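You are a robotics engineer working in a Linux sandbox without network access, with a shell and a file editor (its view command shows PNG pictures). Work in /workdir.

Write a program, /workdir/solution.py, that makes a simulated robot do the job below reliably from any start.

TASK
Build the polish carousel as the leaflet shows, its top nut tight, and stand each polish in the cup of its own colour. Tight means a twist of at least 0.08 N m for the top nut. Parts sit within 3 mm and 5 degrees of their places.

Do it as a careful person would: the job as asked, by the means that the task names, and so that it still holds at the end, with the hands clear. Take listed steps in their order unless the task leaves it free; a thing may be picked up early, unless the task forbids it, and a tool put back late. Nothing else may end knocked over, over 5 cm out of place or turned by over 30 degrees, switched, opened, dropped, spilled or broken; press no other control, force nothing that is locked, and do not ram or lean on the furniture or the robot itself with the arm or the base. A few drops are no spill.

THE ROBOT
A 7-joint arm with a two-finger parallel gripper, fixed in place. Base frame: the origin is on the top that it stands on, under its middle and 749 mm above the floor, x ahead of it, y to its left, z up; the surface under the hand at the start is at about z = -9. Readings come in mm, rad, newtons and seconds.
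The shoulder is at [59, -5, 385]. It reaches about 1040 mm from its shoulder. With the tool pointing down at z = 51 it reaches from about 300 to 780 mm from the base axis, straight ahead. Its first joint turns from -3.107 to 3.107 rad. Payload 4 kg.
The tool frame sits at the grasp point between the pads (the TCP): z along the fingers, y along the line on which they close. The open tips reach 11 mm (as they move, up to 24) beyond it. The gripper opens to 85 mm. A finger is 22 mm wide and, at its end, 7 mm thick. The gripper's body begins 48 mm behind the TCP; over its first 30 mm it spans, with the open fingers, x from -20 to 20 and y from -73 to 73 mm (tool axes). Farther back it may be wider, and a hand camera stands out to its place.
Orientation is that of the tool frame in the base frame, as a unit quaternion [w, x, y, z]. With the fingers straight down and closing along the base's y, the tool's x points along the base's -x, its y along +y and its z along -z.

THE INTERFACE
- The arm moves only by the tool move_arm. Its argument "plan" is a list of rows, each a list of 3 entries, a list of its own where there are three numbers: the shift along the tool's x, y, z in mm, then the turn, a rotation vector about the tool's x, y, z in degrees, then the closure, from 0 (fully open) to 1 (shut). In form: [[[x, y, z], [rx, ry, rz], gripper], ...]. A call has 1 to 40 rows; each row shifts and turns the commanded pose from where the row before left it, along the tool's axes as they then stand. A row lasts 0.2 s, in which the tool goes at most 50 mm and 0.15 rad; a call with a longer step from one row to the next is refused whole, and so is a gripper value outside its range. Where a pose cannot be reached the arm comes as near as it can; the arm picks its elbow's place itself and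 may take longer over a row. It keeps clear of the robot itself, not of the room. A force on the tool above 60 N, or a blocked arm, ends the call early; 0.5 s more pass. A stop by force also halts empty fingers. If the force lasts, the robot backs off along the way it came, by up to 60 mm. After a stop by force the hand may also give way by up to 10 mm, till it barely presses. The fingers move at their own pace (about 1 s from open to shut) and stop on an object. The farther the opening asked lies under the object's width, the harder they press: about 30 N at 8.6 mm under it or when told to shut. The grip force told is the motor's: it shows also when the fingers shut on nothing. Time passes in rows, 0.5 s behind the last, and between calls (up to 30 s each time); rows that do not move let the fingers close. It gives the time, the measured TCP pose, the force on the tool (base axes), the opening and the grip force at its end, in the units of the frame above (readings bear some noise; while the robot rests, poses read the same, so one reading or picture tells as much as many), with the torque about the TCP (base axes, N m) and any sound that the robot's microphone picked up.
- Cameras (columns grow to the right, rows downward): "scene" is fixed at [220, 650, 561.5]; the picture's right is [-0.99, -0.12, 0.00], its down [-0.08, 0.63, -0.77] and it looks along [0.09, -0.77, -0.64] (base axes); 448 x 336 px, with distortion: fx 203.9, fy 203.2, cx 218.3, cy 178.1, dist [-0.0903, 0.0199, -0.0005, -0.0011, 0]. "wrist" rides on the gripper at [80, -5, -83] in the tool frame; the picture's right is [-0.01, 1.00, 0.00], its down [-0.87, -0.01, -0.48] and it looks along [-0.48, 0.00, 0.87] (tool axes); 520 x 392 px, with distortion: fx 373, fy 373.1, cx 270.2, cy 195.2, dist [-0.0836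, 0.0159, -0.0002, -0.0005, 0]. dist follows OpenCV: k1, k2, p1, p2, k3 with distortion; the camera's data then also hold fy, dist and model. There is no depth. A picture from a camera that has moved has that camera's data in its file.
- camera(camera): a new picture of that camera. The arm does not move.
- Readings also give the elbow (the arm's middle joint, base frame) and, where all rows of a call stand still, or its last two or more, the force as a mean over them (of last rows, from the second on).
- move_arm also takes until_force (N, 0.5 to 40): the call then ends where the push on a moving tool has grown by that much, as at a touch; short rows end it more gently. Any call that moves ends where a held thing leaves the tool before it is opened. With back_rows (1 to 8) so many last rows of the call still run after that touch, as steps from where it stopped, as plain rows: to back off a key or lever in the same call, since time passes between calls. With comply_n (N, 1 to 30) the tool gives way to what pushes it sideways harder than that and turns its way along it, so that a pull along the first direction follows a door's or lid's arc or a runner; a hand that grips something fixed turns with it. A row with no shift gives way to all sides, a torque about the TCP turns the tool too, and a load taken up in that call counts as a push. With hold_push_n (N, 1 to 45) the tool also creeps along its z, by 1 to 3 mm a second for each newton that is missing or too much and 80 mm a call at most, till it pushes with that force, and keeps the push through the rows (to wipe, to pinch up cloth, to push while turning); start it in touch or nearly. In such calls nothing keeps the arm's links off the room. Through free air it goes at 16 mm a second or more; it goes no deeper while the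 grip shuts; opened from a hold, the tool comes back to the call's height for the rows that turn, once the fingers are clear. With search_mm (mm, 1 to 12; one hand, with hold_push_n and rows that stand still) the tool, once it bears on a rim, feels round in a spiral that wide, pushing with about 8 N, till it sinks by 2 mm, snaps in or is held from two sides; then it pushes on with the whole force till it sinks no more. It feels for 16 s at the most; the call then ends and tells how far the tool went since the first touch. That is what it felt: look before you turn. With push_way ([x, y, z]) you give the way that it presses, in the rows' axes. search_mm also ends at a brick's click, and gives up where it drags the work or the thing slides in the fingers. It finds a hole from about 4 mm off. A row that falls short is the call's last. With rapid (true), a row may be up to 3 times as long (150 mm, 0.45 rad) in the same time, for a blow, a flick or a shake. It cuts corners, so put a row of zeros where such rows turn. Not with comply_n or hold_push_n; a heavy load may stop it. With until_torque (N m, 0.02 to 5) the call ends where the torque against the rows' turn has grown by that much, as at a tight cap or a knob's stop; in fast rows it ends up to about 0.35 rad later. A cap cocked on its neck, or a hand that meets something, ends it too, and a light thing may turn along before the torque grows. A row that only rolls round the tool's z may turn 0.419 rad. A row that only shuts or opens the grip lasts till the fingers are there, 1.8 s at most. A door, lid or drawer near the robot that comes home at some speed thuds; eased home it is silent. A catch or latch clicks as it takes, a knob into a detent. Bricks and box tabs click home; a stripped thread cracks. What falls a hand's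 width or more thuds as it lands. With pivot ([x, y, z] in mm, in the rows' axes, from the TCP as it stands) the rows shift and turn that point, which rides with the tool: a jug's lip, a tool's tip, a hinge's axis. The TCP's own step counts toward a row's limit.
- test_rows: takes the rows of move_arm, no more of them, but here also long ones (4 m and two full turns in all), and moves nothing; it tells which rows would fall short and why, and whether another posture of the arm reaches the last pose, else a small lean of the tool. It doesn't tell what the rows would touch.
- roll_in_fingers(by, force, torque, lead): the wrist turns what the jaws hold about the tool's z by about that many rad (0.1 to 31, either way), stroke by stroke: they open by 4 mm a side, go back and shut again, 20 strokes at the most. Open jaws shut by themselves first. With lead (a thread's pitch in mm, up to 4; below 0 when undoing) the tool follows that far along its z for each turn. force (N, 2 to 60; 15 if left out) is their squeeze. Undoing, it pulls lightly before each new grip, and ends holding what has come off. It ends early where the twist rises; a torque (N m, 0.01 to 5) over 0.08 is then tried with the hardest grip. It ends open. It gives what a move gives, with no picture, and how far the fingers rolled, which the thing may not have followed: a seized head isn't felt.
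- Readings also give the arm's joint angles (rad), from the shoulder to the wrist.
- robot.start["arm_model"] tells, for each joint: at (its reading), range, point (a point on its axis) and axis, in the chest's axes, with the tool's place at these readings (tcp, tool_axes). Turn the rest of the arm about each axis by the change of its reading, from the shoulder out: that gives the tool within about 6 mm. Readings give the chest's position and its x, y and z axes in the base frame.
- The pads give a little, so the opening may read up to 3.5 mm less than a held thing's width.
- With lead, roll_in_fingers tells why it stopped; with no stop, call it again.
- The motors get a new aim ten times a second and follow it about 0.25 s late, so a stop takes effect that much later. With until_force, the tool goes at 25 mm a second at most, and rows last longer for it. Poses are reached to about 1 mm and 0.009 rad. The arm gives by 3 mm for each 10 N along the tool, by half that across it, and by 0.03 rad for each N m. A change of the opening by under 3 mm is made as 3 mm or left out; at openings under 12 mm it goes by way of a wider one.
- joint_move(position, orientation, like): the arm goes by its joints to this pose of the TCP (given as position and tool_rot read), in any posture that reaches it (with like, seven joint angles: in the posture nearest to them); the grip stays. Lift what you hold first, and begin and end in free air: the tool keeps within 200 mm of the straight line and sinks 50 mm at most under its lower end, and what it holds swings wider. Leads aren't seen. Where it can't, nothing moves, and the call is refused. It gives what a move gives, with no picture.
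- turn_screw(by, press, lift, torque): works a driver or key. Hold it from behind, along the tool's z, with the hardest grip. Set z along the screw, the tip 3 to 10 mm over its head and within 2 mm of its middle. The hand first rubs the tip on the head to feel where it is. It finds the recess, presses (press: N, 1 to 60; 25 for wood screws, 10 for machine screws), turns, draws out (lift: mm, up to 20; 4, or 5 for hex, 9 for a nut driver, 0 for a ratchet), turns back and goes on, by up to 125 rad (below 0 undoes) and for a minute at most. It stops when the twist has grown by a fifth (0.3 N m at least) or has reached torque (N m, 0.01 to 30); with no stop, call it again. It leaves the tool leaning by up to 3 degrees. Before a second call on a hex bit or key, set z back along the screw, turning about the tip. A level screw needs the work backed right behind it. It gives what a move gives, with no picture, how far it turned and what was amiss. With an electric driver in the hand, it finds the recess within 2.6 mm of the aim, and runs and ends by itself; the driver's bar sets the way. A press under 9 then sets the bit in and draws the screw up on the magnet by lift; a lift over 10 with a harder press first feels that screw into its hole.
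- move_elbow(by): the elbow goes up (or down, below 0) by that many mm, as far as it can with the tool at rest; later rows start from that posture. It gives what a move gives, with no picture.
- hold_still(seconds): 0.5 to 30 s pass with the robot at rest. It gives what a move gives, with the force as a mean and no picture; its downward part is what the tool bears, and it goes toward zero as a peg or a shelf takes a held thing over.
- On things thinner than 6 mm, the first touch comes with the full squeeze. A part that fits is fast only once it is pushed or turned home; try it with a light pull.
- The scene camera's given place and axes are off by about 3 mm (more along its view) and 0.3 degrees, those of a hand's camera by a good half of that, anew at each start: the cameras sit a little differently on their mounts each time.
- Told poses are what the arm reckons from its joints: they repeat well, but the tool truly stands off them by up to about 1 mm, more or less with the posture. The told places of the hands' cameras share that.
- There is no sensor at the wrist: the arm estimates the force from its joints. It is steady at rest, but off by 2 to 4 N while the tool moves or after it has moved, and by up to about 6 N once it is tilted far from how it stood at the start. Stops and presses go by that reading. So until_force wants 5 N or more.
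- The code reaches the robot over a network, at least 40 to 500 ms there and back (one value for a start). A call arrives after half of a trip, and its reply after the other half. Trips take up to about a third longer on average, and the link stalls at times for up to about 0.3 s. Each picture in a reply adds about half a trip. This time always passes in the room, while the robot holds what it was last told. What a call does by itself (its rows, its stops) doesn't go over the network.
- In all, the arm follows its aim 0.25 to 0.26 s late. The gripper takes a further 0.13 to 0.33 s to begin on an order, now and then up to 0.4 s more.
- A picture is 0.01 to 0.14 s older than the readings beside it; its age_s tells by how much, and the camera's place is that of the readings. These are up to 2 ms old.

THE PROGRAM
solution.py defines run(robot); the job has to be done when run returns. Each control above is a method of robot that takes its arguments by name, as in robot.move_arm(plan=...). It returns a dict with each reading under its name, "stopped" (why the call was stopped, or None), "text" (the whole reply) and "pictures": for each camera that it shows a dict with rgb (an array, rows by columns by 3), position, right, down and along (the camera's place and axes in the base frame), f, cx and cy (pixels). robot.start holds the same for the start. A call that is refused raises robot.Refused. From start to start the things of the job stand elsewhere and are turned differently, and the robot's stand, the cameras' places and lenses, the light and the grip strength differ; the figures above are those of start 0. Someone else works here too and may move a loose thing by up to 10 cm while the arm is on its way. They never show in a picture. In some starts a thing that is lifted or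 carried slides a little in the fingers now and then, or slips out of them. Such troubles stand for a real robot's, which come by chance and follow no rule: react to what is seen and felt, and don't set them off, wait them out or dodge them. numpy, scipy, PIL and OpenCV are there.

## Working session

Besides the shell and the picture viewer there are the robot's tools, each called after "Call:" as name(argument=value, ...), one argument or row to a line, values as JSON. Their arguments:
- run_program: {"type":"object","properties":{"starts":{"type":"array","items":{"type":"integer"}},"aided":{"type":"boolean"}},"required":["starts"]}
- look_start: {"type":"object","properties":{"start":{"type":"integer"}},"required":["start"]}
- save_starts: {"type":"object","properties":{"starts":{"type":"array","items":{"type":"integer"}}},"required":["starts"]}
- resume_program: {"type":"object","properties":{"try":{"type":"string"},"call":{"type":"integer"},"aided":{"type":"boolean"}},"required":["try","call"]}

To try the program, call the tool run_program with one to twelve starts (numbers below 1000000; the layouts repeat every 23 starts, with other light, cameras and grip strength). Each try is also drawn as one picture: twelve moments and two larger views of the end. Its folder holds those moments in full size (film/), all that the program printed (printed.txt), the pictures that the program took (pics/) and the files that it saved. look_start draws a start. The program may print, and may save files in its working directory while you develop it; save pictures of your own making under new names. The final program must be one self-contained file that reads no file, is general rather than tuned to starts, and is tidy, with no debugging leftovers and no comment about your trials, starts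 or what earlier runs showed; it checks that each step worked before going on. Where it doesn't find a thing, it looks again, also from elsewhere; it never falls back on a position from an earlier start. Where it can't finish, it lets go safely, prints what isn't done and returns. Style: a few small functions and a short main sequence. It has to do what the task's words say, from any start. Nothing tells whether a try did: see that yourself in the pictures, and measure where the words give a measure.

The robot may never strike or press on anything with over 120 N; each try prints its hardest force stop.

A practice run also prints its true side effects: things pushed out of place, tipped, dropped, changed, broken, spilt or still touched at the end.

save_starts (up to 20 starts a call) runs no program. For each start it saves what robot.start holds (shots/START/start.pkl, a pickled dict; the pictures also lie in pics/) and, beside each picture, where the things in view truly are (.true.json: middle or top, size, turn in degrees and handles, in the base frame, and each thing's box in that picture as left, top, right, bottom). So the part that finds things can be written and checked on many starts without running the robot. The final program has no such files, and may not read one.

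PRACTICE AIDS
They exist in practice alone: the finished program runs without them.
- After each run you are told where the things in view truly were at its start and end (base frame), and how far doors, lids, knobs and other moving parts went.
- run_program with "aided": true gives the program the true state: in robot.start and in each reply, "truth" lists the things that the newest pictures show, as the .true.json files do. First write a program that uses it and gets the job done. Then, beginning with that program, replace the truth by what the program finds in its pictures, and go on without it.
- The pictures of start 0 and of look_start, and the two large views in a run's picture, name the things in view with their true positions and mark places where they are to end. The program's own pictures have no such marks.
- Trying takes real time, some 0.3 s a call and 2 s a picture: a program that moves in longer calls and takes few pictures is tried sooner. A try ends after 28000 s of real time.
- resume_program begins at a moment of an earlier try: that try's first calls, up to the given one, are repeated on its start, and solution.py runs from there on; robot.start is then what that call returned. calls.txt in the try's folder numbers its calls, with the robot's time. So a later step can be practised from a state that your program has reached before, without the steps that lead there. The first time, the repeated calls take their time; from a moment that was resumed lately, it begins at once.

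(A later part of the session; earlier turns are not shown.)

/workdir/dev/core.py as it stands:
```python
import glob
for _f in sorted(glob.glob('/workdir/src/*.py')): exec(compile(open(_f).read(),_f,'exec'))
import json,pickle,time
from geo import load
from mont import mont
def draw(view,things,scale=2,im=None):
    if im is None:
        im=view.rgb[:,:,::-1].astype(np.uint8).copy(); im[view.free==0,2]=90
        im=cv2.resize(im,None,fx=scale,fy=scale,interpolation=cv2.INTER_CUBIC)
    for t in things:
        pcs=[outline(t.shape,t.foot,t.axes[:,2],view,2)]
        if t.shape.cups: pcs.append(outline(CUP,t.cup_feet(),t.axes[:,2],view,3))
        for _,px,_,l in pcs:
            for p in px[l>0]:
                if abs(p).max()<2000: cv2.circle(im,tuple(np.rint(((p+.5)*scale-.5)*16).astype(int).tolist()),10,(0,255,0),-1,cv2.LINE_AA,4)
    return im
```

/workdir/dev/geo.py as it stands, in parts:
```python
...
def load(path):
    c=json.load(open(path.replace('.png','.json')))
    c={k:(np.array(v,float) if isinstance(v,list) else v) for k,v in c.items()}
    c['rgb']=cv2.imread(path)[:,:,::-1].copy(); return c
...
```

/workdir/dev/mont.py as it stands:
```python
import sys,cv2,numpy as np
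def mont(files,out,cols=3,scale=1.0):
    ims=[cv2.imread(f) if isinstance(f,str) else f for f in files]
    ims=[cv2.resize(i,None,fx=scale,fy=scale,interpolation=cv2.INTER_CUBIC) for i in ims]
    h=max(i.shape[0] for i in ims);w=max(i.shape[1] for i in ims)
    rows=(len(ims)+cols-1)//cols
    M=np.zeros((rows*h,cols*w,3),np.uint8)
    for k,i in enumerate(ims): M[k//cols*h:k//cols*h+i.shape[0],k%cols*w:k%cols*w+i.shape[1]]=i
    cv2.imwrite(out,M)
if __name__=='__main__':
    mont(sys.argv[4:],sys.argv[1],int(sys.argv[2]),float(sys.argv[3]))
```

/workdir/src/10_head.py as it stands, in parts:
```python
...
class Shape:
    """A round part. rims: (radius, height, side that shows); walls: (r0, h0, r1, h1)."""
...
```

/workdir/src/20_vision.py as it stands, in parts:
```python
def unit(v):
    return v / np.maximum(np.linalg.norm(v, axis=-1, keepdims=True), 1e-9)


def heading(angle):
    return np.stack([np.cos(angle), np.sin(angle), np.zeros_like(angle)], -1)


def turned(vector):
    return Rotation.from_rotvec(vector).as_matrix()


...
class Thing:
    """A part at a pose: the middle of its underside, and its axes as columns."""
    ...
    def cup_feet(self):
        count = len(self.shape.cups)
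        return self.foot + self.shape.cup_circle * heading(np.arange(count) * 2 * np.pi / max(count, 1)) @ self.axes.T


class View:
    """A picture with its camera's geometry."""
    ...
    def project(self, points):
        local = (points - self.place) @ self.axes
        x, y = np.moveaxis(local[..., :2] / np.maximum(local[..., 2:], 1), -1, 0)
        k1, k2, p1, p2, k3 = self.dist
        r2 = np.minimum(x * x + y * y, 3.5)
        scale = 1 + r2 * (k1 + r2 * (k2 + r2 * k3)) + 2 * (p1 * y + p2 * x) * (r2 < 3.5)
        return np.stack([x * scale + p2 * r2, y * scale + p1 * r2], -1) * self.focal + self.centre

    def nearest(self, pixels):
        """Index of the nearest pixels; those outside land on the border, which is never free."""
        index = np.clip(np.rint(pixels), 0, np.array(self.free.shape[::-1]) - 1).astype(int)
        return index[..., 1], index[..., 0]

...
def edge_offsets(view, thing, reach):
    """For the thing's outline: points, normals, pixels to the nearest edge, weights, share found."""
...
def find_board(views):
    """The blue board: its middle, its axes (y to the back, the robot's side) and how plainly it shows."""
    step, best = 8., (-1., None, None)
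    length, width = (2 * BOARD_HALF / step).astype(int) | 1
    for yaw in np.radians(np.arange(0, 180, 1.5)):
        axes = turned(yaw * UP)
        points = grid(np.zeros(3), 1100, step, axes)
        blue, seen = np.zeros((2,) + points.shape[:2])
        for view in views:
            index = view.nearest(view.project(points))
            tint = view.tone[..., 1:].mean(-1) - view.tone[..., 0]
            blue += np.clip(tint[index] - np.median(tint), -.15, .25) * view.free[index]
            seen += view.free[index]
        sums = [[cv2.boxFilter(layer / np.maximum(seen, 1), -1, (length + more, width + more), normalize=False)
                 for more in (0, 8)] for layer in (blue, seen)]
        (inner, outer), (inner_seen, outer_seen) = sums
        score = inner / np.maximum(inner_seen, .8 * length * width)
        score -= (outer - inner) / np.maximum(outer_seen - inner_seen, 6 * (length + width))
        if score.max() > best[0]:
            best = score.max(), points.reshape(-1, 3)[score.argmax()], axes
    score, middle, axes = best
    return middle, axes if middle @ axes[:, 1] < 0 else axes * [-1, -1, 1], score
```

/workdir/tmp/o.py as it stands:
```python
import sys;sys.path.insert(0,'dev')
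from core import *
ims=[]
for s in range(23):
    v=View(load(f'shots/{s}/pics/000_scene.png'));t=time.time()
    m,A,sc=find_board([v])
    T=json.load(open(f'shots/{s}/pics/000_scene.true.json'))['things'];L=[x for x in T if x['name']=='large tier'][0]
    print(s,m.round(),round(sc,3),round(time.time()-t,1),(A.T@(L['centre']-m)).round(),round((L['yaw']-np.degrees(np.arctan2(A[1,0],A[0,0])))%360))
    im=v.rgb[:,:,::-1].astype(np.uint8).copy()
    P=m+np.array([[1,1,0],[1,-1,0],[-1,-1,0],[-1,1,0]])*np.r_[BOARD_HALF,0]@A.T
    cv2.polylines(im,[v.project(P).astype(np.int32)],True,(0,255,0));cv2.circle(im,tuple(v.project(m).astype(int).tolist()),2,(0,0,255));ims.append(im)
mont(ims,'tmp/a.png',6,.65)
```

View /workdir/tmp/a.png

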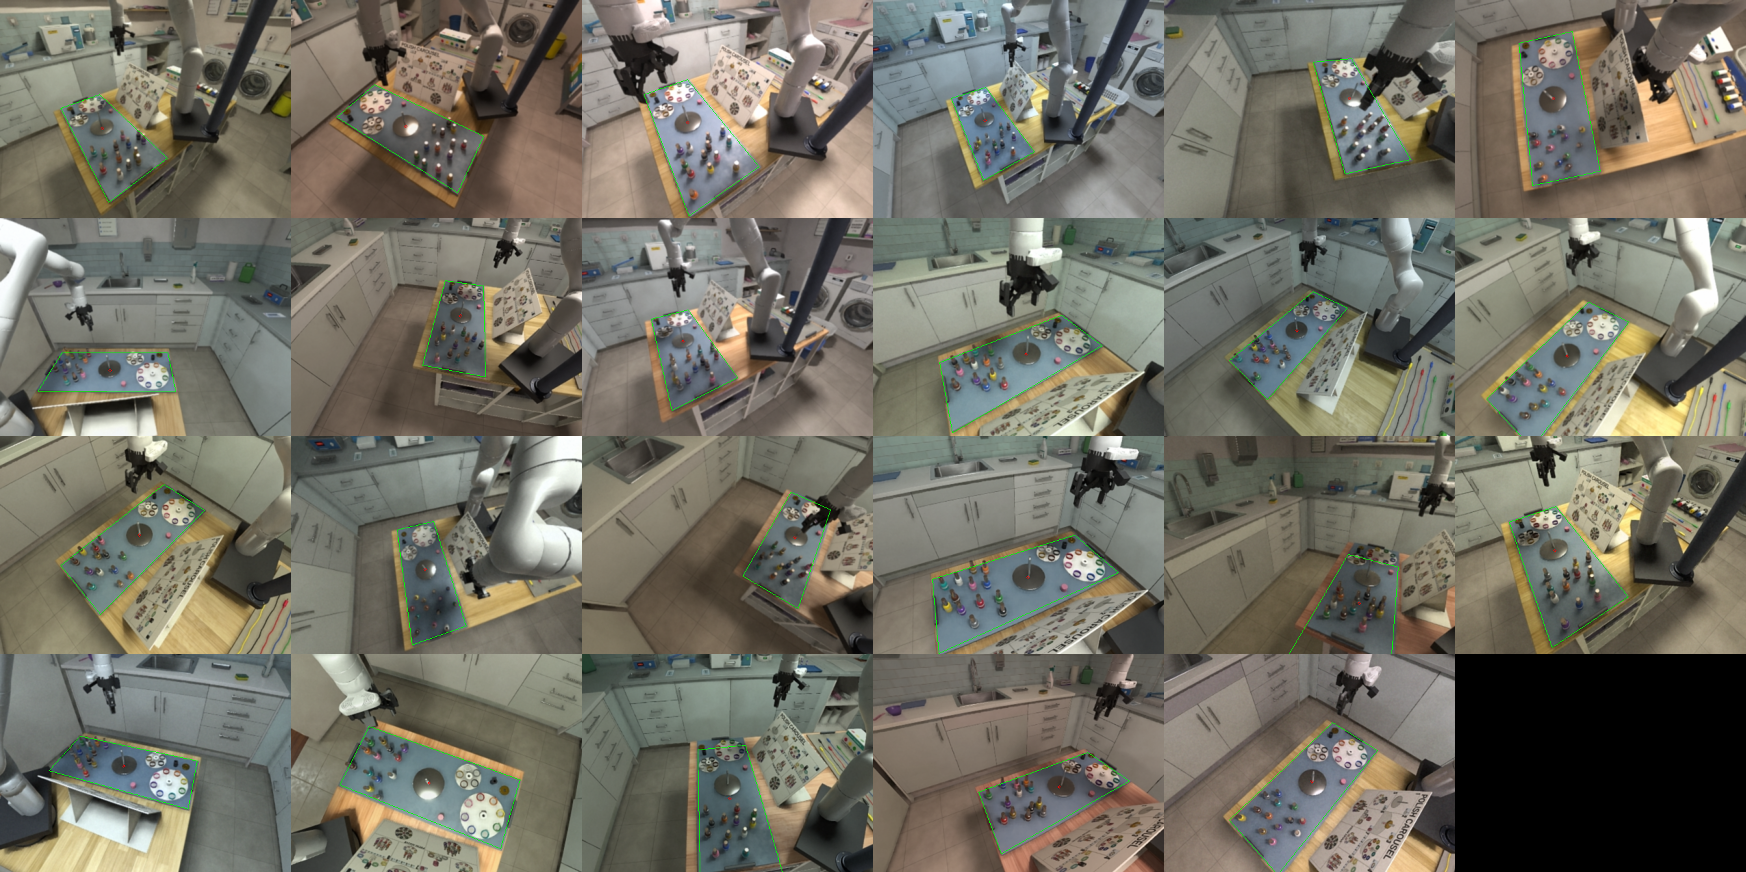

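```bash
cd /workdir; python3 - <<'E'
s=open('src/20_vision.py').read()
a=s.index("        sums = [[cv2.boxFilter"); b=s.index("        if score.max() > best[0]:")
s=s[:a]+'''        inner, outer = (cv2.boxFilter(blue / np.maximum(seen, 1), -1, (length + more, width + more), normalize=False)
                        for more in (0, 8))
        score = (inner - 1.5 * (outer - inner)) / (length * width)
'''+s[b:]
open('src/20_vision.py','w').write(s)
E
cat > src/30_arm.py <<'E'


class Trouble(Exception):
    """A step did not work."""


def wrapped(angle):
    return (angle + np.pi) % (2 * np.pi) - np.pi


def bearing_of(vector):
    return np.arctan2(vector[1], vector[0])


def tool_axes(yaw, lean=0.):
    """The tool pointing down with its camera toward yaw, the fingers leaning that way by lean."""
    return turned(yaw * UP) @ np.diag([1., -1., -1.]) @ turned([0, lean, 0])


def tip_reach(opening):
    """How far the finger tips reach beyond the TCP; they swing on links of 57 mm."""
    return np.sqrt(57.15 ** 2 - (opening / 2 - 4.9) ** 2) - 33


def finger_blocks(opening):
    """Each finger as a chain of cross-sections (four corners each) in the tool frame, from the tip back."""
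    inner, tip = opening / 2, tip_reach(opening)
    sections = [(11, inner, inner + 7, tip), (11, inner, inner + 11, tip - 22), (13, inner, inner + 17, tip - 38),
                (19, inner, inner + 31, tip - 48), (20, 15, 73, -55)]
    return [np.array([[[sx * x, sign * y, z] for sx in (-1, 1) for y in (y0, y1)] for x, y0, y1, z in sections])
            for sign in (-1, 1)]


def hand_spheres(opening):
    """The hand as spheres (x, y, z, radius) in the tool frame: fingers, body, wrist and both cameras."""
    share = np.linspace(0, 1, 4)
    corners = np.array([[a * b, a * (1 - b), (1 - a) * b, (1 - a) * (1 - b)] for a in share for b in share[::3]])
    skin = [corners @ (a + s * (b - a)) for finger in finger_blocks(opening) for a, b in zip(finger, finger[1:])
            for s in share]
    palm = [(x, y, z, 0) for x in (-20, 0, 20) for y in range(-30, 31, 10) for z in (-48, -63, -78)]
    back = [(0, 0, -115, 42), (0, 0, -170, 50), (0, 0, -240, 50), (0, 0, -310, 65),
            (84, 0, -93, 30), (55, 0, -125, 22), (55, -25, -170, 28), (55, 25, -170, 28)]
    return np.vstack([np.pad(np.vstack(skin), ((0, 0), (0, 1))), palm, back])


class Arm:
    """Moves the tool and takes pictures. place and axes are as read; aim is what the arm was last told."""

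    def __init__(self, robot):
        self.robot, self.closure = robot, 0.
        self.camera_shift, self.camera_turn = np.zeros(3), np.zeros(3)
        model = robot.start['arm_model']
        joints = np.array(model['point'] + [model['tcp']]) + robot.start['chest position']
        self.shoulder = np.append(joints[0, :2], joints[1, 2])
        self.links = np.linalg.norm(np.diff(joints[1::2], axis=0), axis=1)
        self.read(robot.start)

    def read(self, reply, aim=None):
        self.reply, self.place, self.opening = reply, np.array(reply['position']), reply['opening']
        self.axes = Rotation.from_quat(np.roll(reply['tool_rot'], -1)).as_matrix()
        if aim is None or reply['stopped'] or np.linalg.norm(aim[0] - self.place) > 4:
            aim = self.place, self.axes
        self.aim = aim
        return reply

    def posture(self, place, axes):
        """Joint angles for a pose, with the elbow upright."""
        upper, fore, hand = self.links
        wrist = place - hand * axes[:, 2] - self.shoulder
        bend = np.arccos(np.clip((wrist @ wrist - upper ** 2 - fore ** 2) / (2 * upper * fore), -1, 1))
        lift = np.arccos(unit(wrist)[2]) - np.arctan2(fore * np.sin(bend), upper + fore * np.cos(bend))
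        local = (turned(bearing_of(wrist) * UP) @ turned([0, lift + bend, 0])).T @ axes * [-1, -1, 1]
        twist = np.arctan(local[1, 2] / (local[0, 2] + 1e-9))
        nod = np.arctan2(local[:, 2] @ heading(twist), local[2, 2])
        roll = bearing_of((turned(twist * UP) @ turned([0, nod, 0])).T @ local[:, 0])
        return np.array([bearing_of(wrist), lift, 0, bend, -twist, nod, -roll])

    def strain(self, place, axes):
        """How awkward a pose is: under 1 is easy, 10 or more is out of reach."""
        _, _, _, bend, twist, nod, roll = abs(self.posture(place, axes))
        if not .35 < bend < 2.5 or nod > 1.9 or roll > 2.85:
            return 20.
        return (4 * max(.8 - bend, bend - 2.3, 0) + 2 * max(roll - 2.4, 0) + .1 * roll
                + 3 * max(.5 - nod, 0) * np.sin(twist))

    def move(self, place, axes=None, step=45., **stops):
        """Goes straight to a pose; tells why it was stopped, if it was."""
        start, start_axes = self.aim
        axes = start_axes if axes is None else axes
        turn = Rotation.from_matrix(start_axes.T @ axes).as_rotvec()
        count = int(max(np.linalg.norm(place - start) / step, np.linalg.norm(turn) / .14)) + 1
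        poses = [(start + (place - start) * i / count, start_axes @ turned(turn * i / count)) for i in range(count + 1)]
        rows = [[((place - start) @ now / count).tolist(), np.degrees(turn / count).tolist(), self.closure]
                for _, now in poses[:-1]]
        for first in range(0, count, 40):
            reply = self.read(self.robot.move_arm(plan=rows[first:first + 40], **stops), poses[min(first + 40, count)])
            if reply['stopped']:
                return reply['stopped']
        return None

    def swing(self, place, axes):
        """Goes through free air to a pose, in the posture with the elbow upright."""
        orientation = np.roll(Rotation.from_matrix(axes).as_quat(), 1)
        self.read(self.robot.joint_move(position=place.tolist(), orientation=orientation.tolist(),
                                        like=self.posture(place, axes).tolist()))

    def grip(self, opening):
        self.closure = float(np.clip(1 - opening / 85, 0, 1))
        self.read(self.robot.move_arm(plan=[[[0, 0, 0], [0, 0, 0], self.closure]]), self.aim)

    def look(self):
        """A picture of the wrist camera, with the fingers masked out."""
        view = View(self.robot.camera(camera='wrist')['pictures']['wrist'])
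        view.place = view.place + self.axes @ self.camera_shift
        view.axes = turned(self.axes @ self.camera_turn) @ view.axes
        view.tool = self.axes
        for finger in finger_blocks(self.opening):
            for block in zip(finger, finger[1:]):
                hull = cv2.convexHull(view.project(self.place + np.vstack(block) @ self.axes.T).astype(np.int32))
                cv2.fillConvexPoly(view.free, hull, 0)
                cv2.polylines(view.free, [hull], True, 0, 9)
        return view
E
cat > dev/hooks.py <<'E'


import pickle as _pk, time as _tm
_LOG=[]
class _Spy:
    def __init__(s,r): s.r=r; s.start=r.start; s.n=0; s.truth={}; s.note(r.start)
    def note(s,o):
        for t in o.get('truth',[]) or []: s.truth[t['name']]=t
    def __getattr__(s,name):
        f=getattr(s.r,name)
        if name=='Refused': return f
        def g(**k):
            try: o=f(**k)
            except s.r.Refused as e:
                print('  REFUSED',name,k if 'plan' not in k else '',e); raise
            s.n+=1
            if name=='camera':
                s.note(o); o2=dict(o); o2['n']=s.n; o2['last']=s.last if hasattr(s,'_has') else None; o2['tag']=globals().get('_TAG'); _LOG.append(o2); print(f'  #{s.n} pic {len(_LOG)-1}',k['camera'])
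            else:
                s.__dict__['last']={a:b for a,b in o.items() if a!='truth'}; s.__dict__['_has']=1
                std=('stopped','text','clock','position','tool_rot','wrist_force','mean force','moment','opening','gripper_force','joint angles','elbow',"joints allow a turn about the tool's z of",'chest position','chest axes','truth','pictures')
                ex={a:b for a,b in o.items() if a not in std}
                kk={a:(len(b) if a=='plan' else np.round(b,2).tolist()) for a,b in k.items() if a not in('orientation',)}
                print(f'  #{s.n} {name} {kk} t={o.get("clock")} p={o.get("position")} F={o.get("wrist_force")} Mz={o.get("moment",[0,0,0])[2]} w={o.get("opening")} q={np.round(o.get("joint angles",0),2).tolist()}',o['stopped'] or '',ex or '')
            return o
        return g
    def __hasattr__(s,n): return n in s.__dict__
def _dump(spy,extra=None):
    for o in _LOG:
        for p in o['pictures'].values(): p['rgb']=cv2.imencode('.png',p['rgb'])[1]
    _pk.dump(dict(log=_LOG,truth=spy.truth,extra=extra),open('log.pkl','wb'))
E
sed -i "s/s.last if hasattr(s,'_has') else None/s.__dict__.get('last',s.start)/" dev/hooks.py
cat > dev/collect.py <<'E'
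def run(robot):
    global _TAG
    spy=_Spy(robot); arm=Arm(spy); D=np.radians
    mid,B,_=find_board([View(robot.start['pictures']['scene'])])
    def safe(p,R,op=85):
        S=hand_spheres(op);P=(p+S[:,:3]@R.T-mid)@B
        return (np.maximum((195+.58*P[:,2]-P[:,1])*.86,P[:,2]-270)-S[:,3]).min()>10
    def go(p,R):
        z=max(230,p[2])
        if arm.place[2]<225: arm.move(np.r_[arm.aim[0][:2],230])
        arm.swing(np.r_[p[:2],z],R); arm.move(p,R)
        print('err',(arm.place-p).round(1),np.degrees(Rotation.from_matrix(arm.axes.T@R).as_rotvec()).round(2))
    def see(tag,t,local,yw,ln):
        global _TAG
        c=[]
        for y in D(np.arange(-180,180,10)):
            for l in D([0,10,20,28,35]):
                R=tool_axes(yw+y,l);p=t-R@local
                c.append((arm.strain(p,R)+arm.strain(np.r_[p[:2],max(230,p[2])],R)+abs(y)+5*abs(l-ln),len(c),p,R))
        for s,_,p,R in sorted(c):
            if safe(p,R): break
        print(tag,round(s,2)); go(p,R); _TAG=tag; return arm.look()
    try:
        arm.move(np.r_[arm.place[:2],360]); arm.move(np.r_[mid[:2],340])
        fr=bearing_of(-B[:,1])
        for x,y in ((0,0),(240,70),(240,-70),(-240,-70),(-240,70)): see('survey',mid+B@[x,y,0],np.array([-45,0,290]),fr,0)
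        T=lambda n:np.r_[spy.truth[n]['centre'][:2],spy.truth[n]['foot_top_z'][0]]
        L=T('large tier');az=bearing_of(L-arm.shoulder)
        for y,h,l in ((-2,130,0),(2,130,0),(0,200,0),(.9,110,.5)): see('large',L,np.array([0,0,h]),az+y,l)
        for n in ('bronze bearing','spacer sleeve','small tier','top nut'):
            if n in spy.truth: see(n,T(n),np.array([-30,0,90]) if 'bear' in n else np.array([0,0,100]),az+.9,.5 if 'bear' in n else 0)
        F=T('carousel foot') if 'carousel foot' in spy.truth else mid
        az=bearing_of(F-arm.shoulder)
        for y,l in ((-.8,0),(.8,0),(1.2,.5)): see('post',F+[0,0,124],np.array([-20*l,0,45]),az+y,l)
        for n in ('black','grey'):
            n+=' display polish'; see(n,T(n),np.array([0,0,135]),az,0)
    finally: _dump(spy)
E
cat src/*.py dev/hooks.py dev/collect.py > solution.py; python3 tmp/o.py | cut -c1-70
```

```text
0 [526. 119.   0.] 0.156 1.0 [-268.   44.   16.] 26
1 [491. 167.   0.] 0.175 1.0 [-265.   50.   22.] 24
2 [529. 104.   0.] 0.16 1.0 [-261.   55.   21.] 24
3 [523.  14.   0.] 0.17 1.0 [-262.   46.   25.] 24
4 [524. 152.   0.] 0.128 1.1 [-260.   56.   19.] 25
5 [529. 182.   0.] 0.201 1.1 [-260.   44.   20.] 25
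6 [537.  85.   0.] 0.142 1.1 [-270.   56.   24.] 25
7 [503.  87.   0.] 0.147 1.0 [-269.   47.   17.] 25
8 [527.  52.   0.] 0.156 0.9 [-264.   48.   18.] 26
9 [529. 179.   0.] 0.146 0.9 [-270.   48.   16.] 24
10 [531. 190.   0.] 0.174 1.0 [-263.   50.   18.] 25
11 [439. 340.   0.] 0.172 0.9 [-272.   42.   19.] 26
12 [525. 189.   0.] 0.178 0.9 [-262.   56.   20.] 24
13 [479. 330.   0.] 0.145 0.9 [-267.   52.   23.] 25
14 [513. 101.   0.] 0.148 1.0 [-261.   54.   24.] 24
15 [449. 316.   0.] 0.147 0.9 [-266.   53.   18.] 26
16 [518. 111.   0.] 0.132 0.9 [-261.   40.   19.] 25
17 [505.  38.   0.] 0.15 0.9 [-261.   55.   21.] 25
18 [488. 171.   0.] 0.166 1.0 [-269.   57.   22.] 25
19 [ 152. -473.    0.] 0.192 0.9 [-266.   46.   21.] 25
20 [523.  88.   0.] 0.142 0.9 [-260.   51.   22.] 24
21 [506. 220.   0.] 0.15 0.9 [-264.   53.   20.] 25
22 [539. 236.   0.] 0.171 0.9 [-261.   60.   16.] 26
```

Call:
run_program(
  starts=[2,13],
  aided=true,
)

```text
start 2: the program ran to its end; ended at 110 s after 60 calls; force stops 0; side effects: none; picture: runs/006_start2/film.png
truly, at the start (base frame, mm): bronze bearing middle [849.0, -55.0, 12.0], turned 167.0 degrees; spacer sleeve middle [777.0, -2.0, 25.0], turned 16.0 degrees; red display polish middle [398.0, 355.0, 43.0], turned -87.0 degrees; orange display polish middle [360.0, 421.0, 43.0], turned 152.0 degrees; yellow display polish middle [330.0, 320.0, 43.0], turned -2.0 degrees; green display polish middle [434.0, 330.0, 43.0], turned 116.0 degrees; teal display polish middle [284.0, 187.0, 43.0], turned -30.0 degrees; blue display polish middle [325.0, 140.0, 43.0], turned 16.0 degrees; purple display polish middle [482.0, 273.0, 43.0], turned -146.0 degrees; pink display polish middle [318.0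, 267.0, 43.0], turned -114.0 degrees; large tier middle [681.0, -115.0, 21.0], turned 161.0 degrees; white display polish middle [444.0, 255.0, 43.0], turned 43.0 degrees; grey display polish middle [379.0, 188.0, 43.0], turned 55.0 degrees; black display polish middle [370.0, 274.0, 43.0], turned -164.0 degrees; brown display polish middle [365.0, 230.0, 43.0], turned 114.0 degrees; gold display polish middle [233.0, 292.0, 43.0], turned -6.0 degrees
truly, at the end (base frame, mm): bronze bearing middle [849.0, -55.0, 12.0], turned 167.0 degrees; spacer sleeve middle [777.0, -2.0, 25.0], turned 16.0 degrees; red display polish middle [398.0, 355.0, 43.0], turned -87.0 degrees; orange display polish middle [360.0, 421.0, 43.0], turned 152.0 degrees; yellow display polish middle [330.0, 320.0, 43.0], turned -2.0 degrees; green display polish middle [434.0, 330.0, 43.0], turned 116.0 degrees; teal display polish middle [284.0, 187.0, 43.0], turned -30.0 degrees; blue display polish middle [325.0, 140.0, 43.0], turned 16.0 degrees; purple display polish middle [482.0, 273.0, 43.0], turned -146.0 degrees; pink display polish middle [318.0, 267.0, 43.0], turned -114.0 degrees; large tier middle [681.0, -115.0, 21.0], turned 161.0 degrees; white display polish middle [444.0, 255.0, 43.0], turned 43.0 degrees; grey display polish middle [379.0, 188.0, 43.0], turned 55.0 degrees; black display polish middle [370.0, 274.0, 43.0], turned -164.0 degrees; brown display polish middle [365.0, 230.0, 43.0], turned 114.0 degrees; gold display polish middle [233.0, 292.0, 43.0], turned -6.0 degrees
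e_arm {'plan': 2} t=82.7 p=[530.2, 104.1, 169.0] F=[0.8, -1.0, -1.9] Mz=0.11 w=85.1 q=[0.22, 0.69, 0.02, 1.7, -0.02, 0.75, -0.78]  
err [ 1.  -0.3  0. ] [ 0.03  0.11 -0.04]
  #44 pic 11 wrist
post 0.16
  #45 move_arm {'plan': 2} t=83.7 p=[529.5, 103.6, 230.2] F=[-0.2, -0.7, -1.6] Mz=-0.11 w=85.1 q=[0.23, 0.59, 0.02, 1.65, -0.02, 0.9, -0.78]  
  #46 joint_move {'position': [529.19, 104.4, 230.0], 'like': [0.22, 0.59, 0.0, 1.65, -0.0, 0.9, 0.8]} t=89.0 p=[529.3, 104.5, 229.9] F=[2.1, 0.5, -1.4] Mz=0.0 w=85.1 q=[0.21, 0.59, -0.01, 1.65, 0.01, 0.9, 0.79]  
  #47 move_arm {'plan': 2} t=90.2 p=[528.2, 104.7, 169.1] F=[1.9, -0.5, -1.4] Mz=0.11 w=85.1 q=[0.2, 0.69, -0.02, 1.71, 0.01, 0.74, 0.8]  
err [-1.   0.3  0.1] [-0.24 -0.27  0.21]
  #48 pic 12 wrist
post 0.47
  #49 move_arm {'plan': 2} t=91.2 p=[529.1, 104.5, 229.9] F=[0.8, -0.8, -2.4] Mz=0.02 w=85.1 q=[0.19, 0.59, -0.03, 1.65, 0.01, 0.9, 0.8]  
  #50 joint_move {'position': [527.33, 92.24, 230.0], 'like': [-0.12, 0.59, 0.0, 1.8, -0.67, 0.85, 2.01]} t=95.4 p=[526.8, 92.6, 229.3] F=[2.0, 1.5, -0.5] Mz=0.16 w=85.1 q=[-0.13, 0.59, -0.02, 1.8, -0.66, 0.84, 2.0]  
  #51 move_arm {'plan': 2} t=96.4 p=[527.5, 92.5, 168.9] F=[0.4, -0.1, -0.6] Mz=-0.04 w=85.1 q=[-0.17, 0.71, -0.07, 1.84, -0.72, 0.7, 2.12]  
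err [0.2 0.3 0.5] [-0.    0.08  0.03]
  #52 pic 13 wrist
black display polish 0.1
  #53 move_arm {'plan': 2} t=97.4 p=[527.4, 92.1, 230.4] F=[1.3, -0.2, -1.7] Mz=0.12 w=85.1 q=[-0.12, 0.59, -0.01, 1.8, -0.66, 0.85, 2.01]  
  #54 joint_move {'position': [370.0, 274.0, 230.0], 'like': [0.72, 0.47, 0.0, 1.88, -0.0, 0.79, -0.51]} t=105.4 p=[370.3, 274.1, 229.9] F=[0.9, -0.9, -2.8] Mz=0.12 w=85.1 q=[0.74, 0.47, 0.02, 1.87, -0.01, 0.8, -0.49]  
  #55 move_arm {'plan': 2} t=106.5 p=[369.6, 274.5, 142.9] F=[0.1, -0.3, -2.0] Mz=0.13 w=85.1 q=[0.73, 0.64, 0.01, 1.97, -0.01, 0.53, -0.48]  
err [-0.4  0.5 -0.1] [-0.2  -0.25  0.33]
  #56 pic 14 wrist
grey display polish 0.06
  #57 move_arm {'plan': 2} t=107.6 p=[369.6, 273.9, 229.8] F=[1.8, 0.9, -0.3] Mz=0.02 w=85.1 q=[0.73, 0.46, 0.01, 1.89, -0.01, 0.78, -0.49]  
  #58 joint_move {'position': [379.0, 188.0, 230.0], 'like': [0.53, 0.39, 0.0, 2.02, -0.0, 0.73, -0.31]} t=108.9 p=[378.8, 187.8, 229.9] F=[0.2, 0.5, -1.4] Mz=-0.1 w=85.1 q=[0.54, 0.39, 0.02, 2.03, -0.01, 0.72, -0.3]  
  #59 move_arm {'plan': 2} t=109.8 p=[378.2, 187.4, 142.6] F=[1.0, -1.2, -1.7] Mz=0.1 w=85.1 q=[0.54, 0.59, 0.01, 2.1, -0.02, 0.46, -0.28]  
err [-0.8 -0.6 -0.4] [-0.05  0.46  0.33]
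  #60 pic 15 wrist

start 13: the program ran to its end; ended at 122 s after 60 calls; force stops 0; side effects: none; picture: runs/006_start13/film.png
truly, at the start (base frame, mm): bronze bearing middle [599.0, 10.0, 15.0], turned 137.0 degrees; spacer sleeve middle [598.0, 85.0, 27.0], turned 118.0 degrees; red display polish middle [588.0, 541.0, 46.0], turned -137.0 degrees; orange display polish middle [506.0, 556.0, 46.0], turned 104.0 degrees; yellow display polish middle [554.0, 488.0, 46.0], turned -114.0 degrees; green display polish middle [335.0, 573.0, 46.0], turned 121.0 degrees; teal display polish middle [562.0, 589.0, 46.0], turned 109.0 degrees; blue display polish middle [355.0, 481.0, 46.0], turned 139.0 degrees; purple display polish middle [413.0, 523.0, 46.0], turned 80.0 degrees; pink display polish middle [476.0, 647.0, 46.0], turned -137.0 degrees; large tier middle [441.0, 60.0, 23.0], turned 118.0 degrees; white display polish middle [411.0, 675.0, 46.0], turned -28.0 degrees; grey display polish middle [441.0, 477.0, 46.0], turned 114.0 degrees; black display polish middle [439.0, 590.0, 46.0], turned -78.0 degrees; brown display polish middle [574.0, 662.0, 46.0], turned 164.0 degrees; gold display polish middle [513.0, 512.0, 46.0], turned 100.0 degrees
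truly, at the end (base frame, mm): bronze bearing middle [599.0, 10.0, 15.0], turned 137.0 degrees; spacer sleeve middle [598.0, 85.0, 27.0], turned 118.0 degrees; red display polish middle [588.0, 541.0, 46.0], turned -137.0 degrees; orange display polish middle [506.0, 556.0, 46.0], turned 104.0 degrees; green display polish middle [335.0, 573.0, 46.0], turned 121.0 degrees; teal display polish middle [562.0, 589.0, 46.0], turned 109.0 degrees; blue display polish middle [355.0, 481.0, 46.0], turned 139.0 degrees; purple display polish middle [413.0, 523.0, 46.0], turned 80.0 degrees; pink display polish middle [476.0, 647.0, 46.0], turned -137.0 degrees; large tier middle [441.0, 60.0, 23.0], turned 118.0 degrees; white display polish middle [411.0, 675.0, 46.0], turned -28.0 degrees; grey display polish middle [441.0, 477.0, 46.0], turned 114.0 degrees; black display polish middle [439.0, 590.0, 46.0], turned -78.0 degrees; brown display polish middle [574.0, 662.0, 46.0], turned 164.0 degrees; gold display polish middle [513.0, 512.0, 46.0], turned 100.0 degrees; small tier middle [572.0, 178.0, 23.0], turned 118.0 degrees
arm {'plan': 2} t=92.1 p=[479.4, 329.9, 170.2] F=[0.0, 1.8, 0.3] Mz=-0.02 w=85.2 q=[0.67, 0.78, 0.01, 1.5, -0.01, 0.86, -0.79]  
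err [-0.   0.4  1.2] [0.   0.   0.12]
  #44 pic 11 wrist
post 0.16
  #45 move_arm {'plan': 2} t=93.4 p=[479.3, 329.6, 231.2] F=[-0.2, 2.2, 1.1] Mz=-0.01 w=85.2 q=[0.67, 0.69, 0.01, 1.45, -0.01, 1.0, -0.79]  
  #46 joint_move {'position': [479.41, 329.54, 230.0], 'like': [0.67, 0.69, 0.0, 1.45, -0.0, 1.0, 0.8]} t=98.8 p=[479.3, 329.5, 230.4] F=[-1.6, 1.3, 1.2] Mz=-0.09 w=85.2 q=[0.65, 0.69, -0.03, 1.45, 0.02, 1.0, 0.78]  
  #47 move_arm {'plan': 2} t=99.8 p=[479.1, 330.0, 168.7] F=[-1.5, 1.7, 2.3] Mz=-0.18 w=85.2 q=[0.65, 0.78, -0.03, 1.5, 0.03, 0.86, 0.78]  
err [-0.3  0.5 -0.3] [0.09 0.08 0.18]
  #48 pic 12 wrist
post 0.45
  #49 move_arm {'plan': 2} t=101.8 p=[479.6, 329.6, 229.2] F=[1.4, -0.2, 0.3] Mz=-0.04 w=85.2 q=[0.64, 0.7, -0.04, 1.45, 0.03, 1.0, 0.78]  
  #50 joint_move {'position': [482.99, 317.78, 230.0], 'like': [0.37, 0.68, 0.0, 1.62, -0.63, 0.91, 1.91]} t=105.7 p=[482.9, 318.1, 229.6] F=[-2.7, 0.1, 0.4] Mz=-0.22 w=85.2 q=[0.34, 0.68, -0.03, 1.61, -0.61, 0.91, 1.89]  
  #51 move_arm {'plan': 2} t=107.5 p=[484.3, 317.6, 169.1] F=[-3.4, -0.2, 1.5] Mz=-0.19 w=85.2 q=[0.33, 0.78, -0.06, 1.66, -0.67, 0.77, 2.01]  
err [ 1.3 -0.2  0.7] [ 0.33 -0.08  0.19]
  #52 pic 13 wrist
black display polish 0.96
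  #53 move_arm {'plan': 2} t=109.5 p=[483.5, 317.7, 230.7] F=[-1.7, 3.3, 1.0] Mz=0.05 w=85.2 q=[0.34, 0.68, -0.04, 1.62, -0.61, 0.9, 1.91]  
  #54 joint_move {'position': [420.56, 575.52, 230.0], 'like': [1.04, 0.91, 0.0, 1.01, 0.07, 1.06, -0.4]} t=116.9 p=[420.6, 575.6, 230.0] F=[-0.4, -0.6, 0.3] Mz=-0.1 w=85.2 q=[1.04, 0.91, 0.01, 1.0, 0.07, 1.06, -0.4]  
  #55 move_arm {'plan': 2} t=118.1 p=[419.8, 575.1, 142.3] F=[-0.9, 1.8, 3.0] Mz=-0.01 w=85.2 q=[1.04, 1.02, 0.0, 1.09, 0.07, 0.88, -0.41]  
err [-0.8 -0.4 -0.6] [-0.25  0.2  -0.1 ]
  #56 pic 14 wrist
grey display polish 0.05
  #57 move_arm {'plan': 2} t=119.4 p=[421.1, 575.5, 230.4] F=[-1.7, -0.6, 2.3] Mz=0.03 w=85.2 q=[1.03, 0.92, -0.0, 1.0, 0.07, 1.06, -0.4]  
  #58 joint_move {'position': [441.0, 477.0, 230.0], 'like': [0.9, 0.86, 0.0, 1.1, -0.0, 1.18, -0.23]} t=120.7 p=[440.9, 477.4, 230.0] F=[-1.5, 1.4, 3.0] Mz=0.03 w=85.2 q=[0.89, 0.86, -0.01, 1.1, 0.01, 1.18, -0.23]  
  #59 move_arm {'plan': 2} t=121.9 p=[441.3, 476.7, 144.6] F=[-1.6, -1.2, 1.6] Mz=-0.01 w=85.2 q=[0.89, 0.97, -0.01, 1.18, 0.01, 1.0, -0.24]  
err [ 0.3 -0.3 -0.4] [-0.15  0.07 -0.08]
  #60 pic 15 wrist
```

```bash
cd /workdir; cat >> dev/hooks.py <<'E'
import builtins as _bi
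_OUT=open('trace.txt','w')
def print(*a,**k):
    _bi.print(*a,file=_OUT,flush=True)
E
cat >> dev/core.py <<'E'
class FakeRobot:
    def __init__(s,o): s.o=o
    def camera(s,camera): return s.o
def logs(d):
    L=pickle.load(open(d+'/log.pkl','rb'))
    for o in L['log']:
        for p in o['pictures'].values(): p['rgb']=cv2.imdecode(p['rgb'],1)
    return L
def mkview(o,shift=np.zeros(3),turn=np.zeros(3)):
    if 'wrist' not in o['pictures']: return View(o['pictures']['scene'])
    a=Arm.__new__(Arm);a.robot=FakeRobot(o);a.camera_shift=shift;a.camera_turn=turn;a.read(o['last']);v=a.look();v.tag=o['tag'];v.arm=a;return v
def shape_of(n):
    for k,s in (('polish',BOTTLE),('bearing',BEARING),('sleeve',SLEEVE),('large',LARGE),('small',SMALL),('nut',NUT),('foot',FOOT)):
        if k in n: return s
def true_things(T):
    return {n:Thing(shape_of(n),np.r_[t['centre'][:2],t['foot_top_z'][0]],turned(np.radians(t['yaw']-90)*UP)) for n,t in T.items() if shape_of(n)}
E
cat > tmp/o.py <<'E'
import sys;sys.path.insert(0,'dev')
from core import *
L=logs('runs/006_start13');T=true_things(L['truth']);print(L['log'][0].keys())
mont([draw(mkview(o),T.values(),1) for o in L['log']],'tmp/a.png',4,.95)
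E
python3 tmp/o.py
```

```text
dict_keys(['stopped', 'text', 'taken', 'truth', 'pictures', 'n', 'last', 'tag'])
```

View /workdir/tmp/a.png

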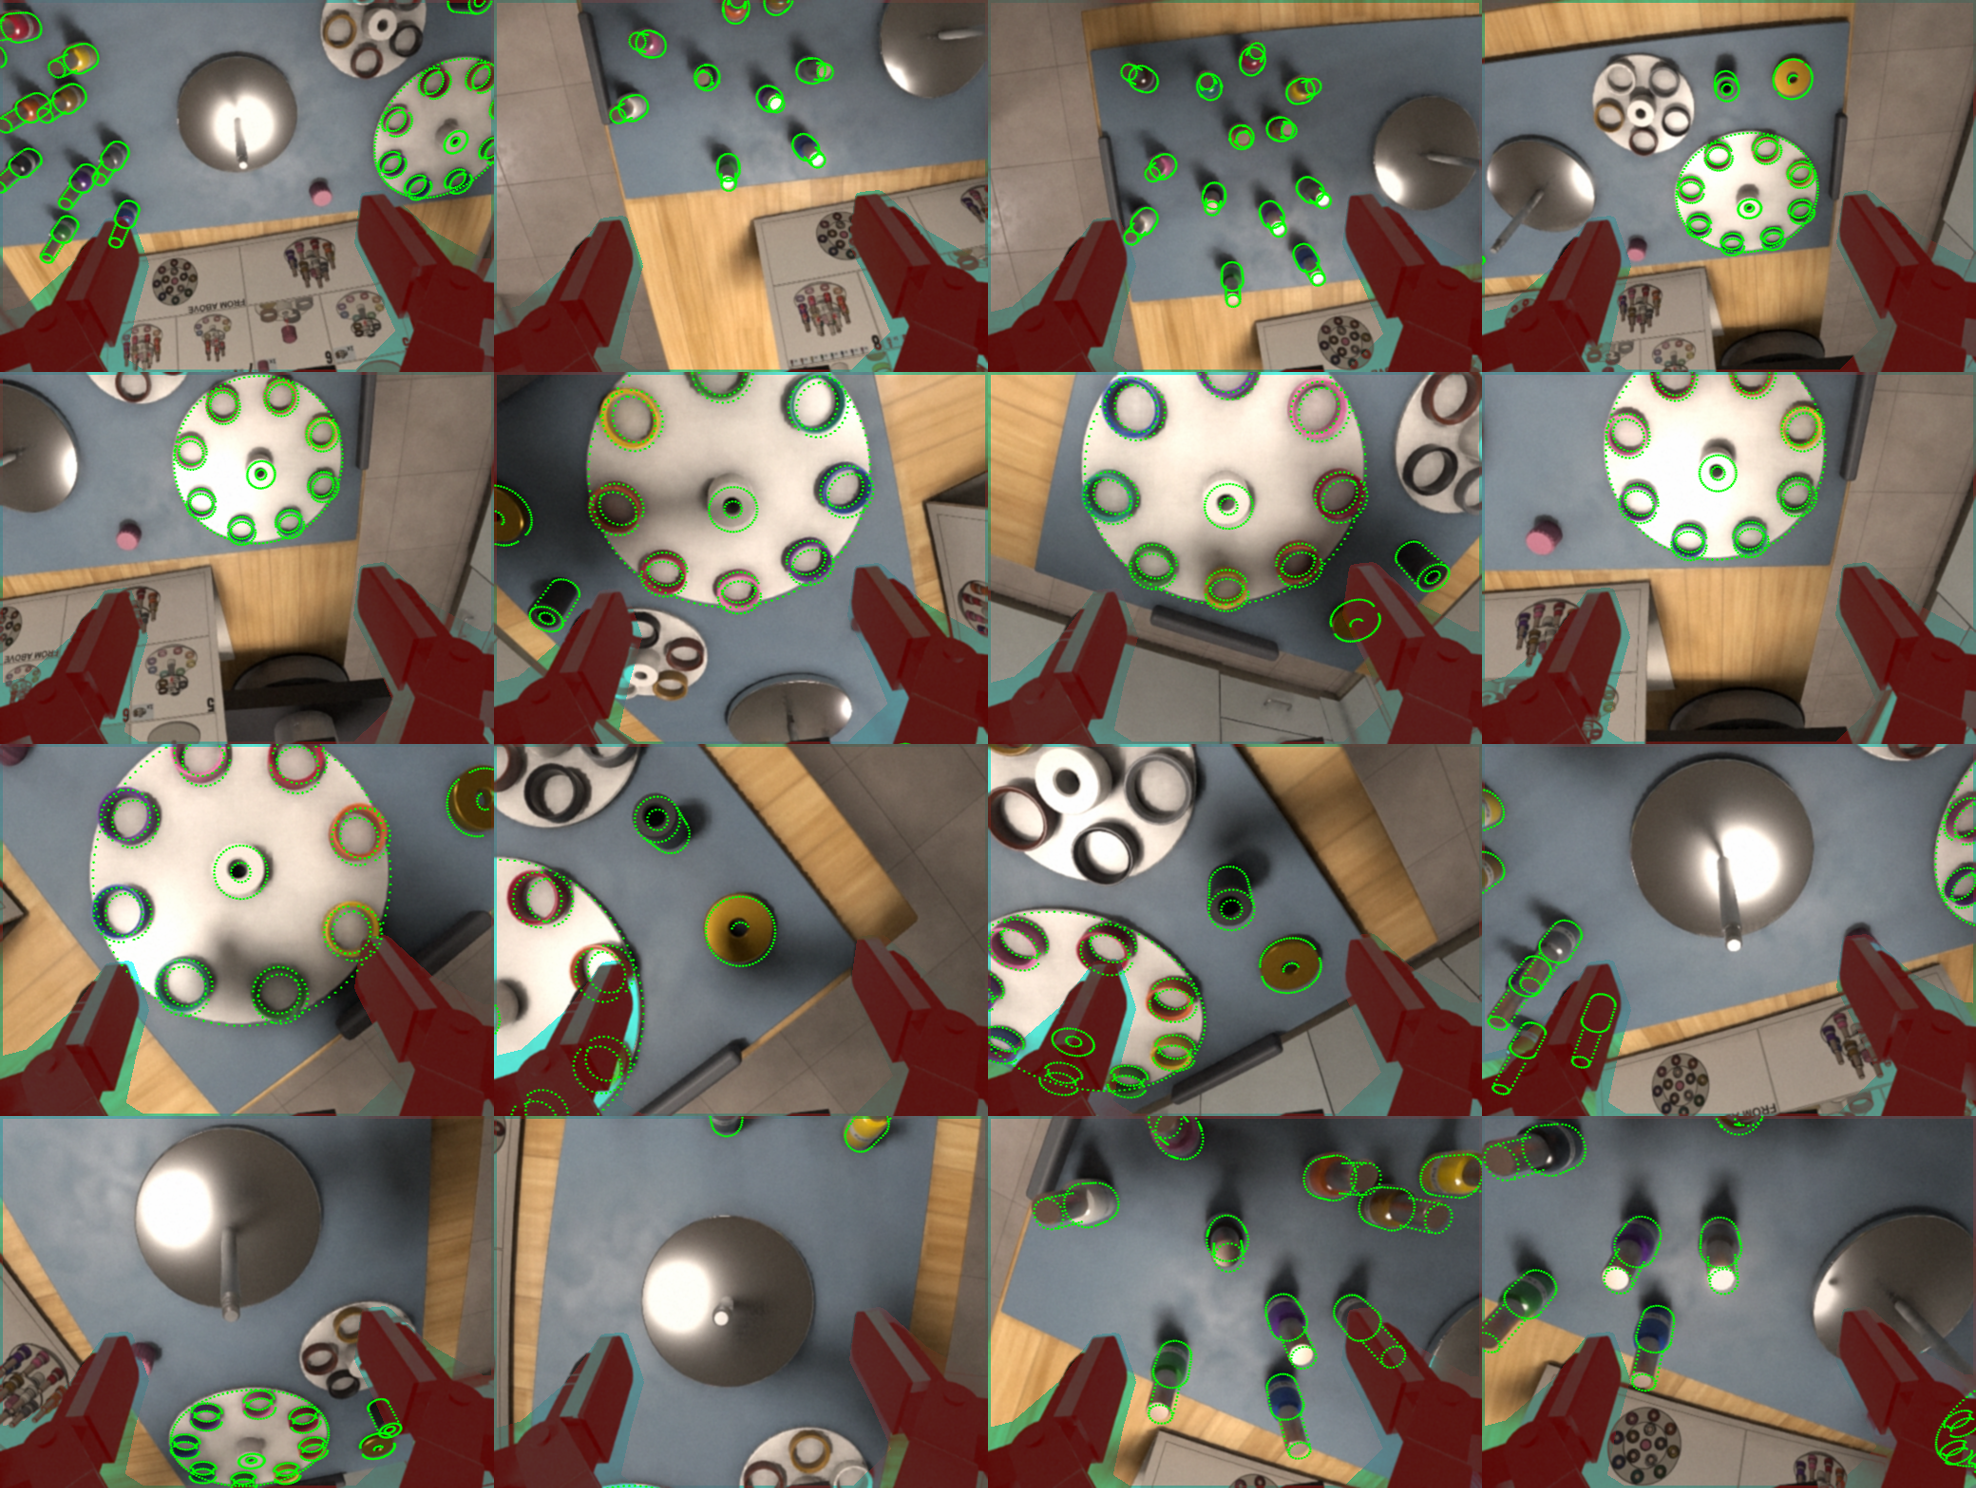

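```bash
cd /workdir; cat > tmp/o.py <<'E'
import sys;sys.path.insert(0,'dev')
import core
from core import *
np.set_printoptions(precision=2,suppress=True,linewidth=150)
def calib(views,ts):
    A=[];b=[]
    for v,t in zip(views,ts):
        lever=np.cross(v.tool.T,t.foot-v.place).T
        A.append(np.hstack([np.eye(3),-v.tool,-lever])/.3);b.append(t.foot/.3)
    A.append(np.diag([0,0,0,1/1.5,1/1.5,1/2,330,330,330]));b.append(np.zeros(9))
    x=np.linalg.lstsq(np.vstack(A),np.concatenate(b),rcond=None)[0]
    return x,(np.vstack(A)@x-np.concatenate(b))[:-9].reshape(-1,3)*.3
data=[]
for r in ('runs/006_start13','runs/006_start2'):
    L=logs(r);T=true_things(L['truth'])
    V=[mkview(o) for o in L['log'] if o['tag']=='large']
    ts=[fit([v],T['large tier'],[5,5,5,0,0,.05],(6,4,3,2,1.5,1.5,1.5)) for v in V]
    for t in ts: print(t.foot-T['large tier'].foot,round(t.score,2))
    x,res=calib(V,ts);print(x[:3]-T['large tier'].foot,x[3:6],np.degrees(x[6:]));print(res.ravel())
    V=[mkview(o,x[3:6],x[6:]) for o in L['log']]
    for n,t in T.items():
        t=replace(t,foot=np.r_[t.foot[:2],x[2]])
        for v in V:
            if np.linalg.norm(v.place-t.foot)<330 and v.free[v.nearest(v.project(t.foot))]:
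                f=fit([v],t,[3,3,0,0,0,.05]);data.append((v,f))
# per-rim residual regression
from collections import defaultdict
acc=defaultdict(list)
for v,t in data:
    items=[(t.shape,t.foot)]+([(CUP,c) for c in t.cup_feet()] if t.shape.cups else [])
    for sh,ft in items:
        for el in list(sh.rims)+list(sh.walls):
            s=Shape('x',0,0,(el,) if len(el)==3 else (),(el,) if len(el)==4 else ())
            P,N,off,tr,ln=edge_offsets(v,Thing(s,ft,np.eye(3)),2.5)
            if not len(P): continue
            J=[((v.project(P+.01*d)-v.project(P))*N).sum(1)*100 for d in (unit((P-ft)*[1,1,0]),UP,unit(ft-t.foot))]
            acc[sh.name,el].append(np.c_[np.array(J).T,off,tr*ln,ln])
for k,a in acc.items():
    a=np.vstack(a);x=np.zeros(3)
    for _ in range(10):
        w=a[:,4]/(1+((a[:,3]-a[:,:3]@x)/.6)**2);x=np.linalg.solve((a[:,:3].T*w)@a[:,:3]+np.eye(3)*3,(a[:,:3].T*w)@a[:,3])
    print(k,x,len(a),round(w.sum()/a[:,5].sum(),2))
E
python3 tmp/o.py
```

```text
[ 0.31 -2.01 -1.56] 0.53
[-1.94  0.51 -1.68] 0.46
[ 1.3   1.15 -2.45] 0.56
[ 0.02  2.58 -0.36] 0.41
[-0.23 -0.19  0.55] [-1.38  0.91 -2.23] [-0.03 -0.07 -0.02]
[ 0.02 -0.03 -0.21 -0.08  0.08 -0.09 -0.01  0.01  0.67  0.07 -0.06 -0.37]
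[ 0.53 -0.6  -3.59] 0.51
[-0.65  1.27 -3.55] 0.51
[ 1.94  1.32 -4.05] 0.56
[1.28 1.45 0.01] 0.27
[ 0.46  0.37 -1.43] [-1.18  0.05 -1.54] [-0.17 -0.02 -0.01]
[-0.21 -0.44  0.6   0.13  0.14  0.56 -0.07 -0.28  1.08  0.14  0.59 -2.24]
('bearing', (21, 9, -1)) [-0.01 -0.36  0.  ] 320 0.77
('bearing', (21, 0, 1)) [-0.35 -0.22  0.  ] 173 0.56
('bearing', (5.5, 8, 1)) [0.07 0.06 0.  ] 66 0.5
('sleeve', (12, 34, 0)) [-0.01 -0.36  0.  ] 363 0.65
('sleeve', (12, 0, 1)) [-0.03  1.08  0.  ] 188 0.69
('sleeve', (5.5, 33, 0)) [0.15 0.27 0.  ] 170 0.58
('sleeve', (12, 0, 12, 34)) [-0.21  0.    0.  ] 165 0.67
('polish', (7.2, 71, 0)) [-0.32  0.14  0.  ] 868 0.48
('polish', (12.7, 1, 1)) [0.07 0.03 0.  ] 1058 0.5
('polish', (13, 27, -1)) [-0.08  0.98  0.  ] 1044 0.33
('polish', (13, 2, 13, 27)) [-0.09  0.    0.  ] 636 0.54
('polish', (8.2, 38, 7.5, 70)) [-0.07 -0.    0.  ] 645 0.73
('large tier', (96, 4, 0)) [0.1  0.23 0.  ] 1118 0.56
('large tier', (15, 26, 0)) [-0.14 -1.98  0.  ] 500 0.4
('large tier', (5.5, 25, 0)) [ 0.04 -0.82  0.  ] 184 0.77
('cup', (16.7, 14, -1)) [-0.04  0.55 -0.27] 2423 0.59
('cup', (16.7, 4, 1)) [-0.02 -0.15 -0.31] 1824 0.66
('cup', (13.6, 12, 1)) [ 0.07  0.59 -0.25] 1522 0.68
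('cup', (13.6, 4, -1)) [ 0.25 -0.32 -0.26] 1957 0.61
```

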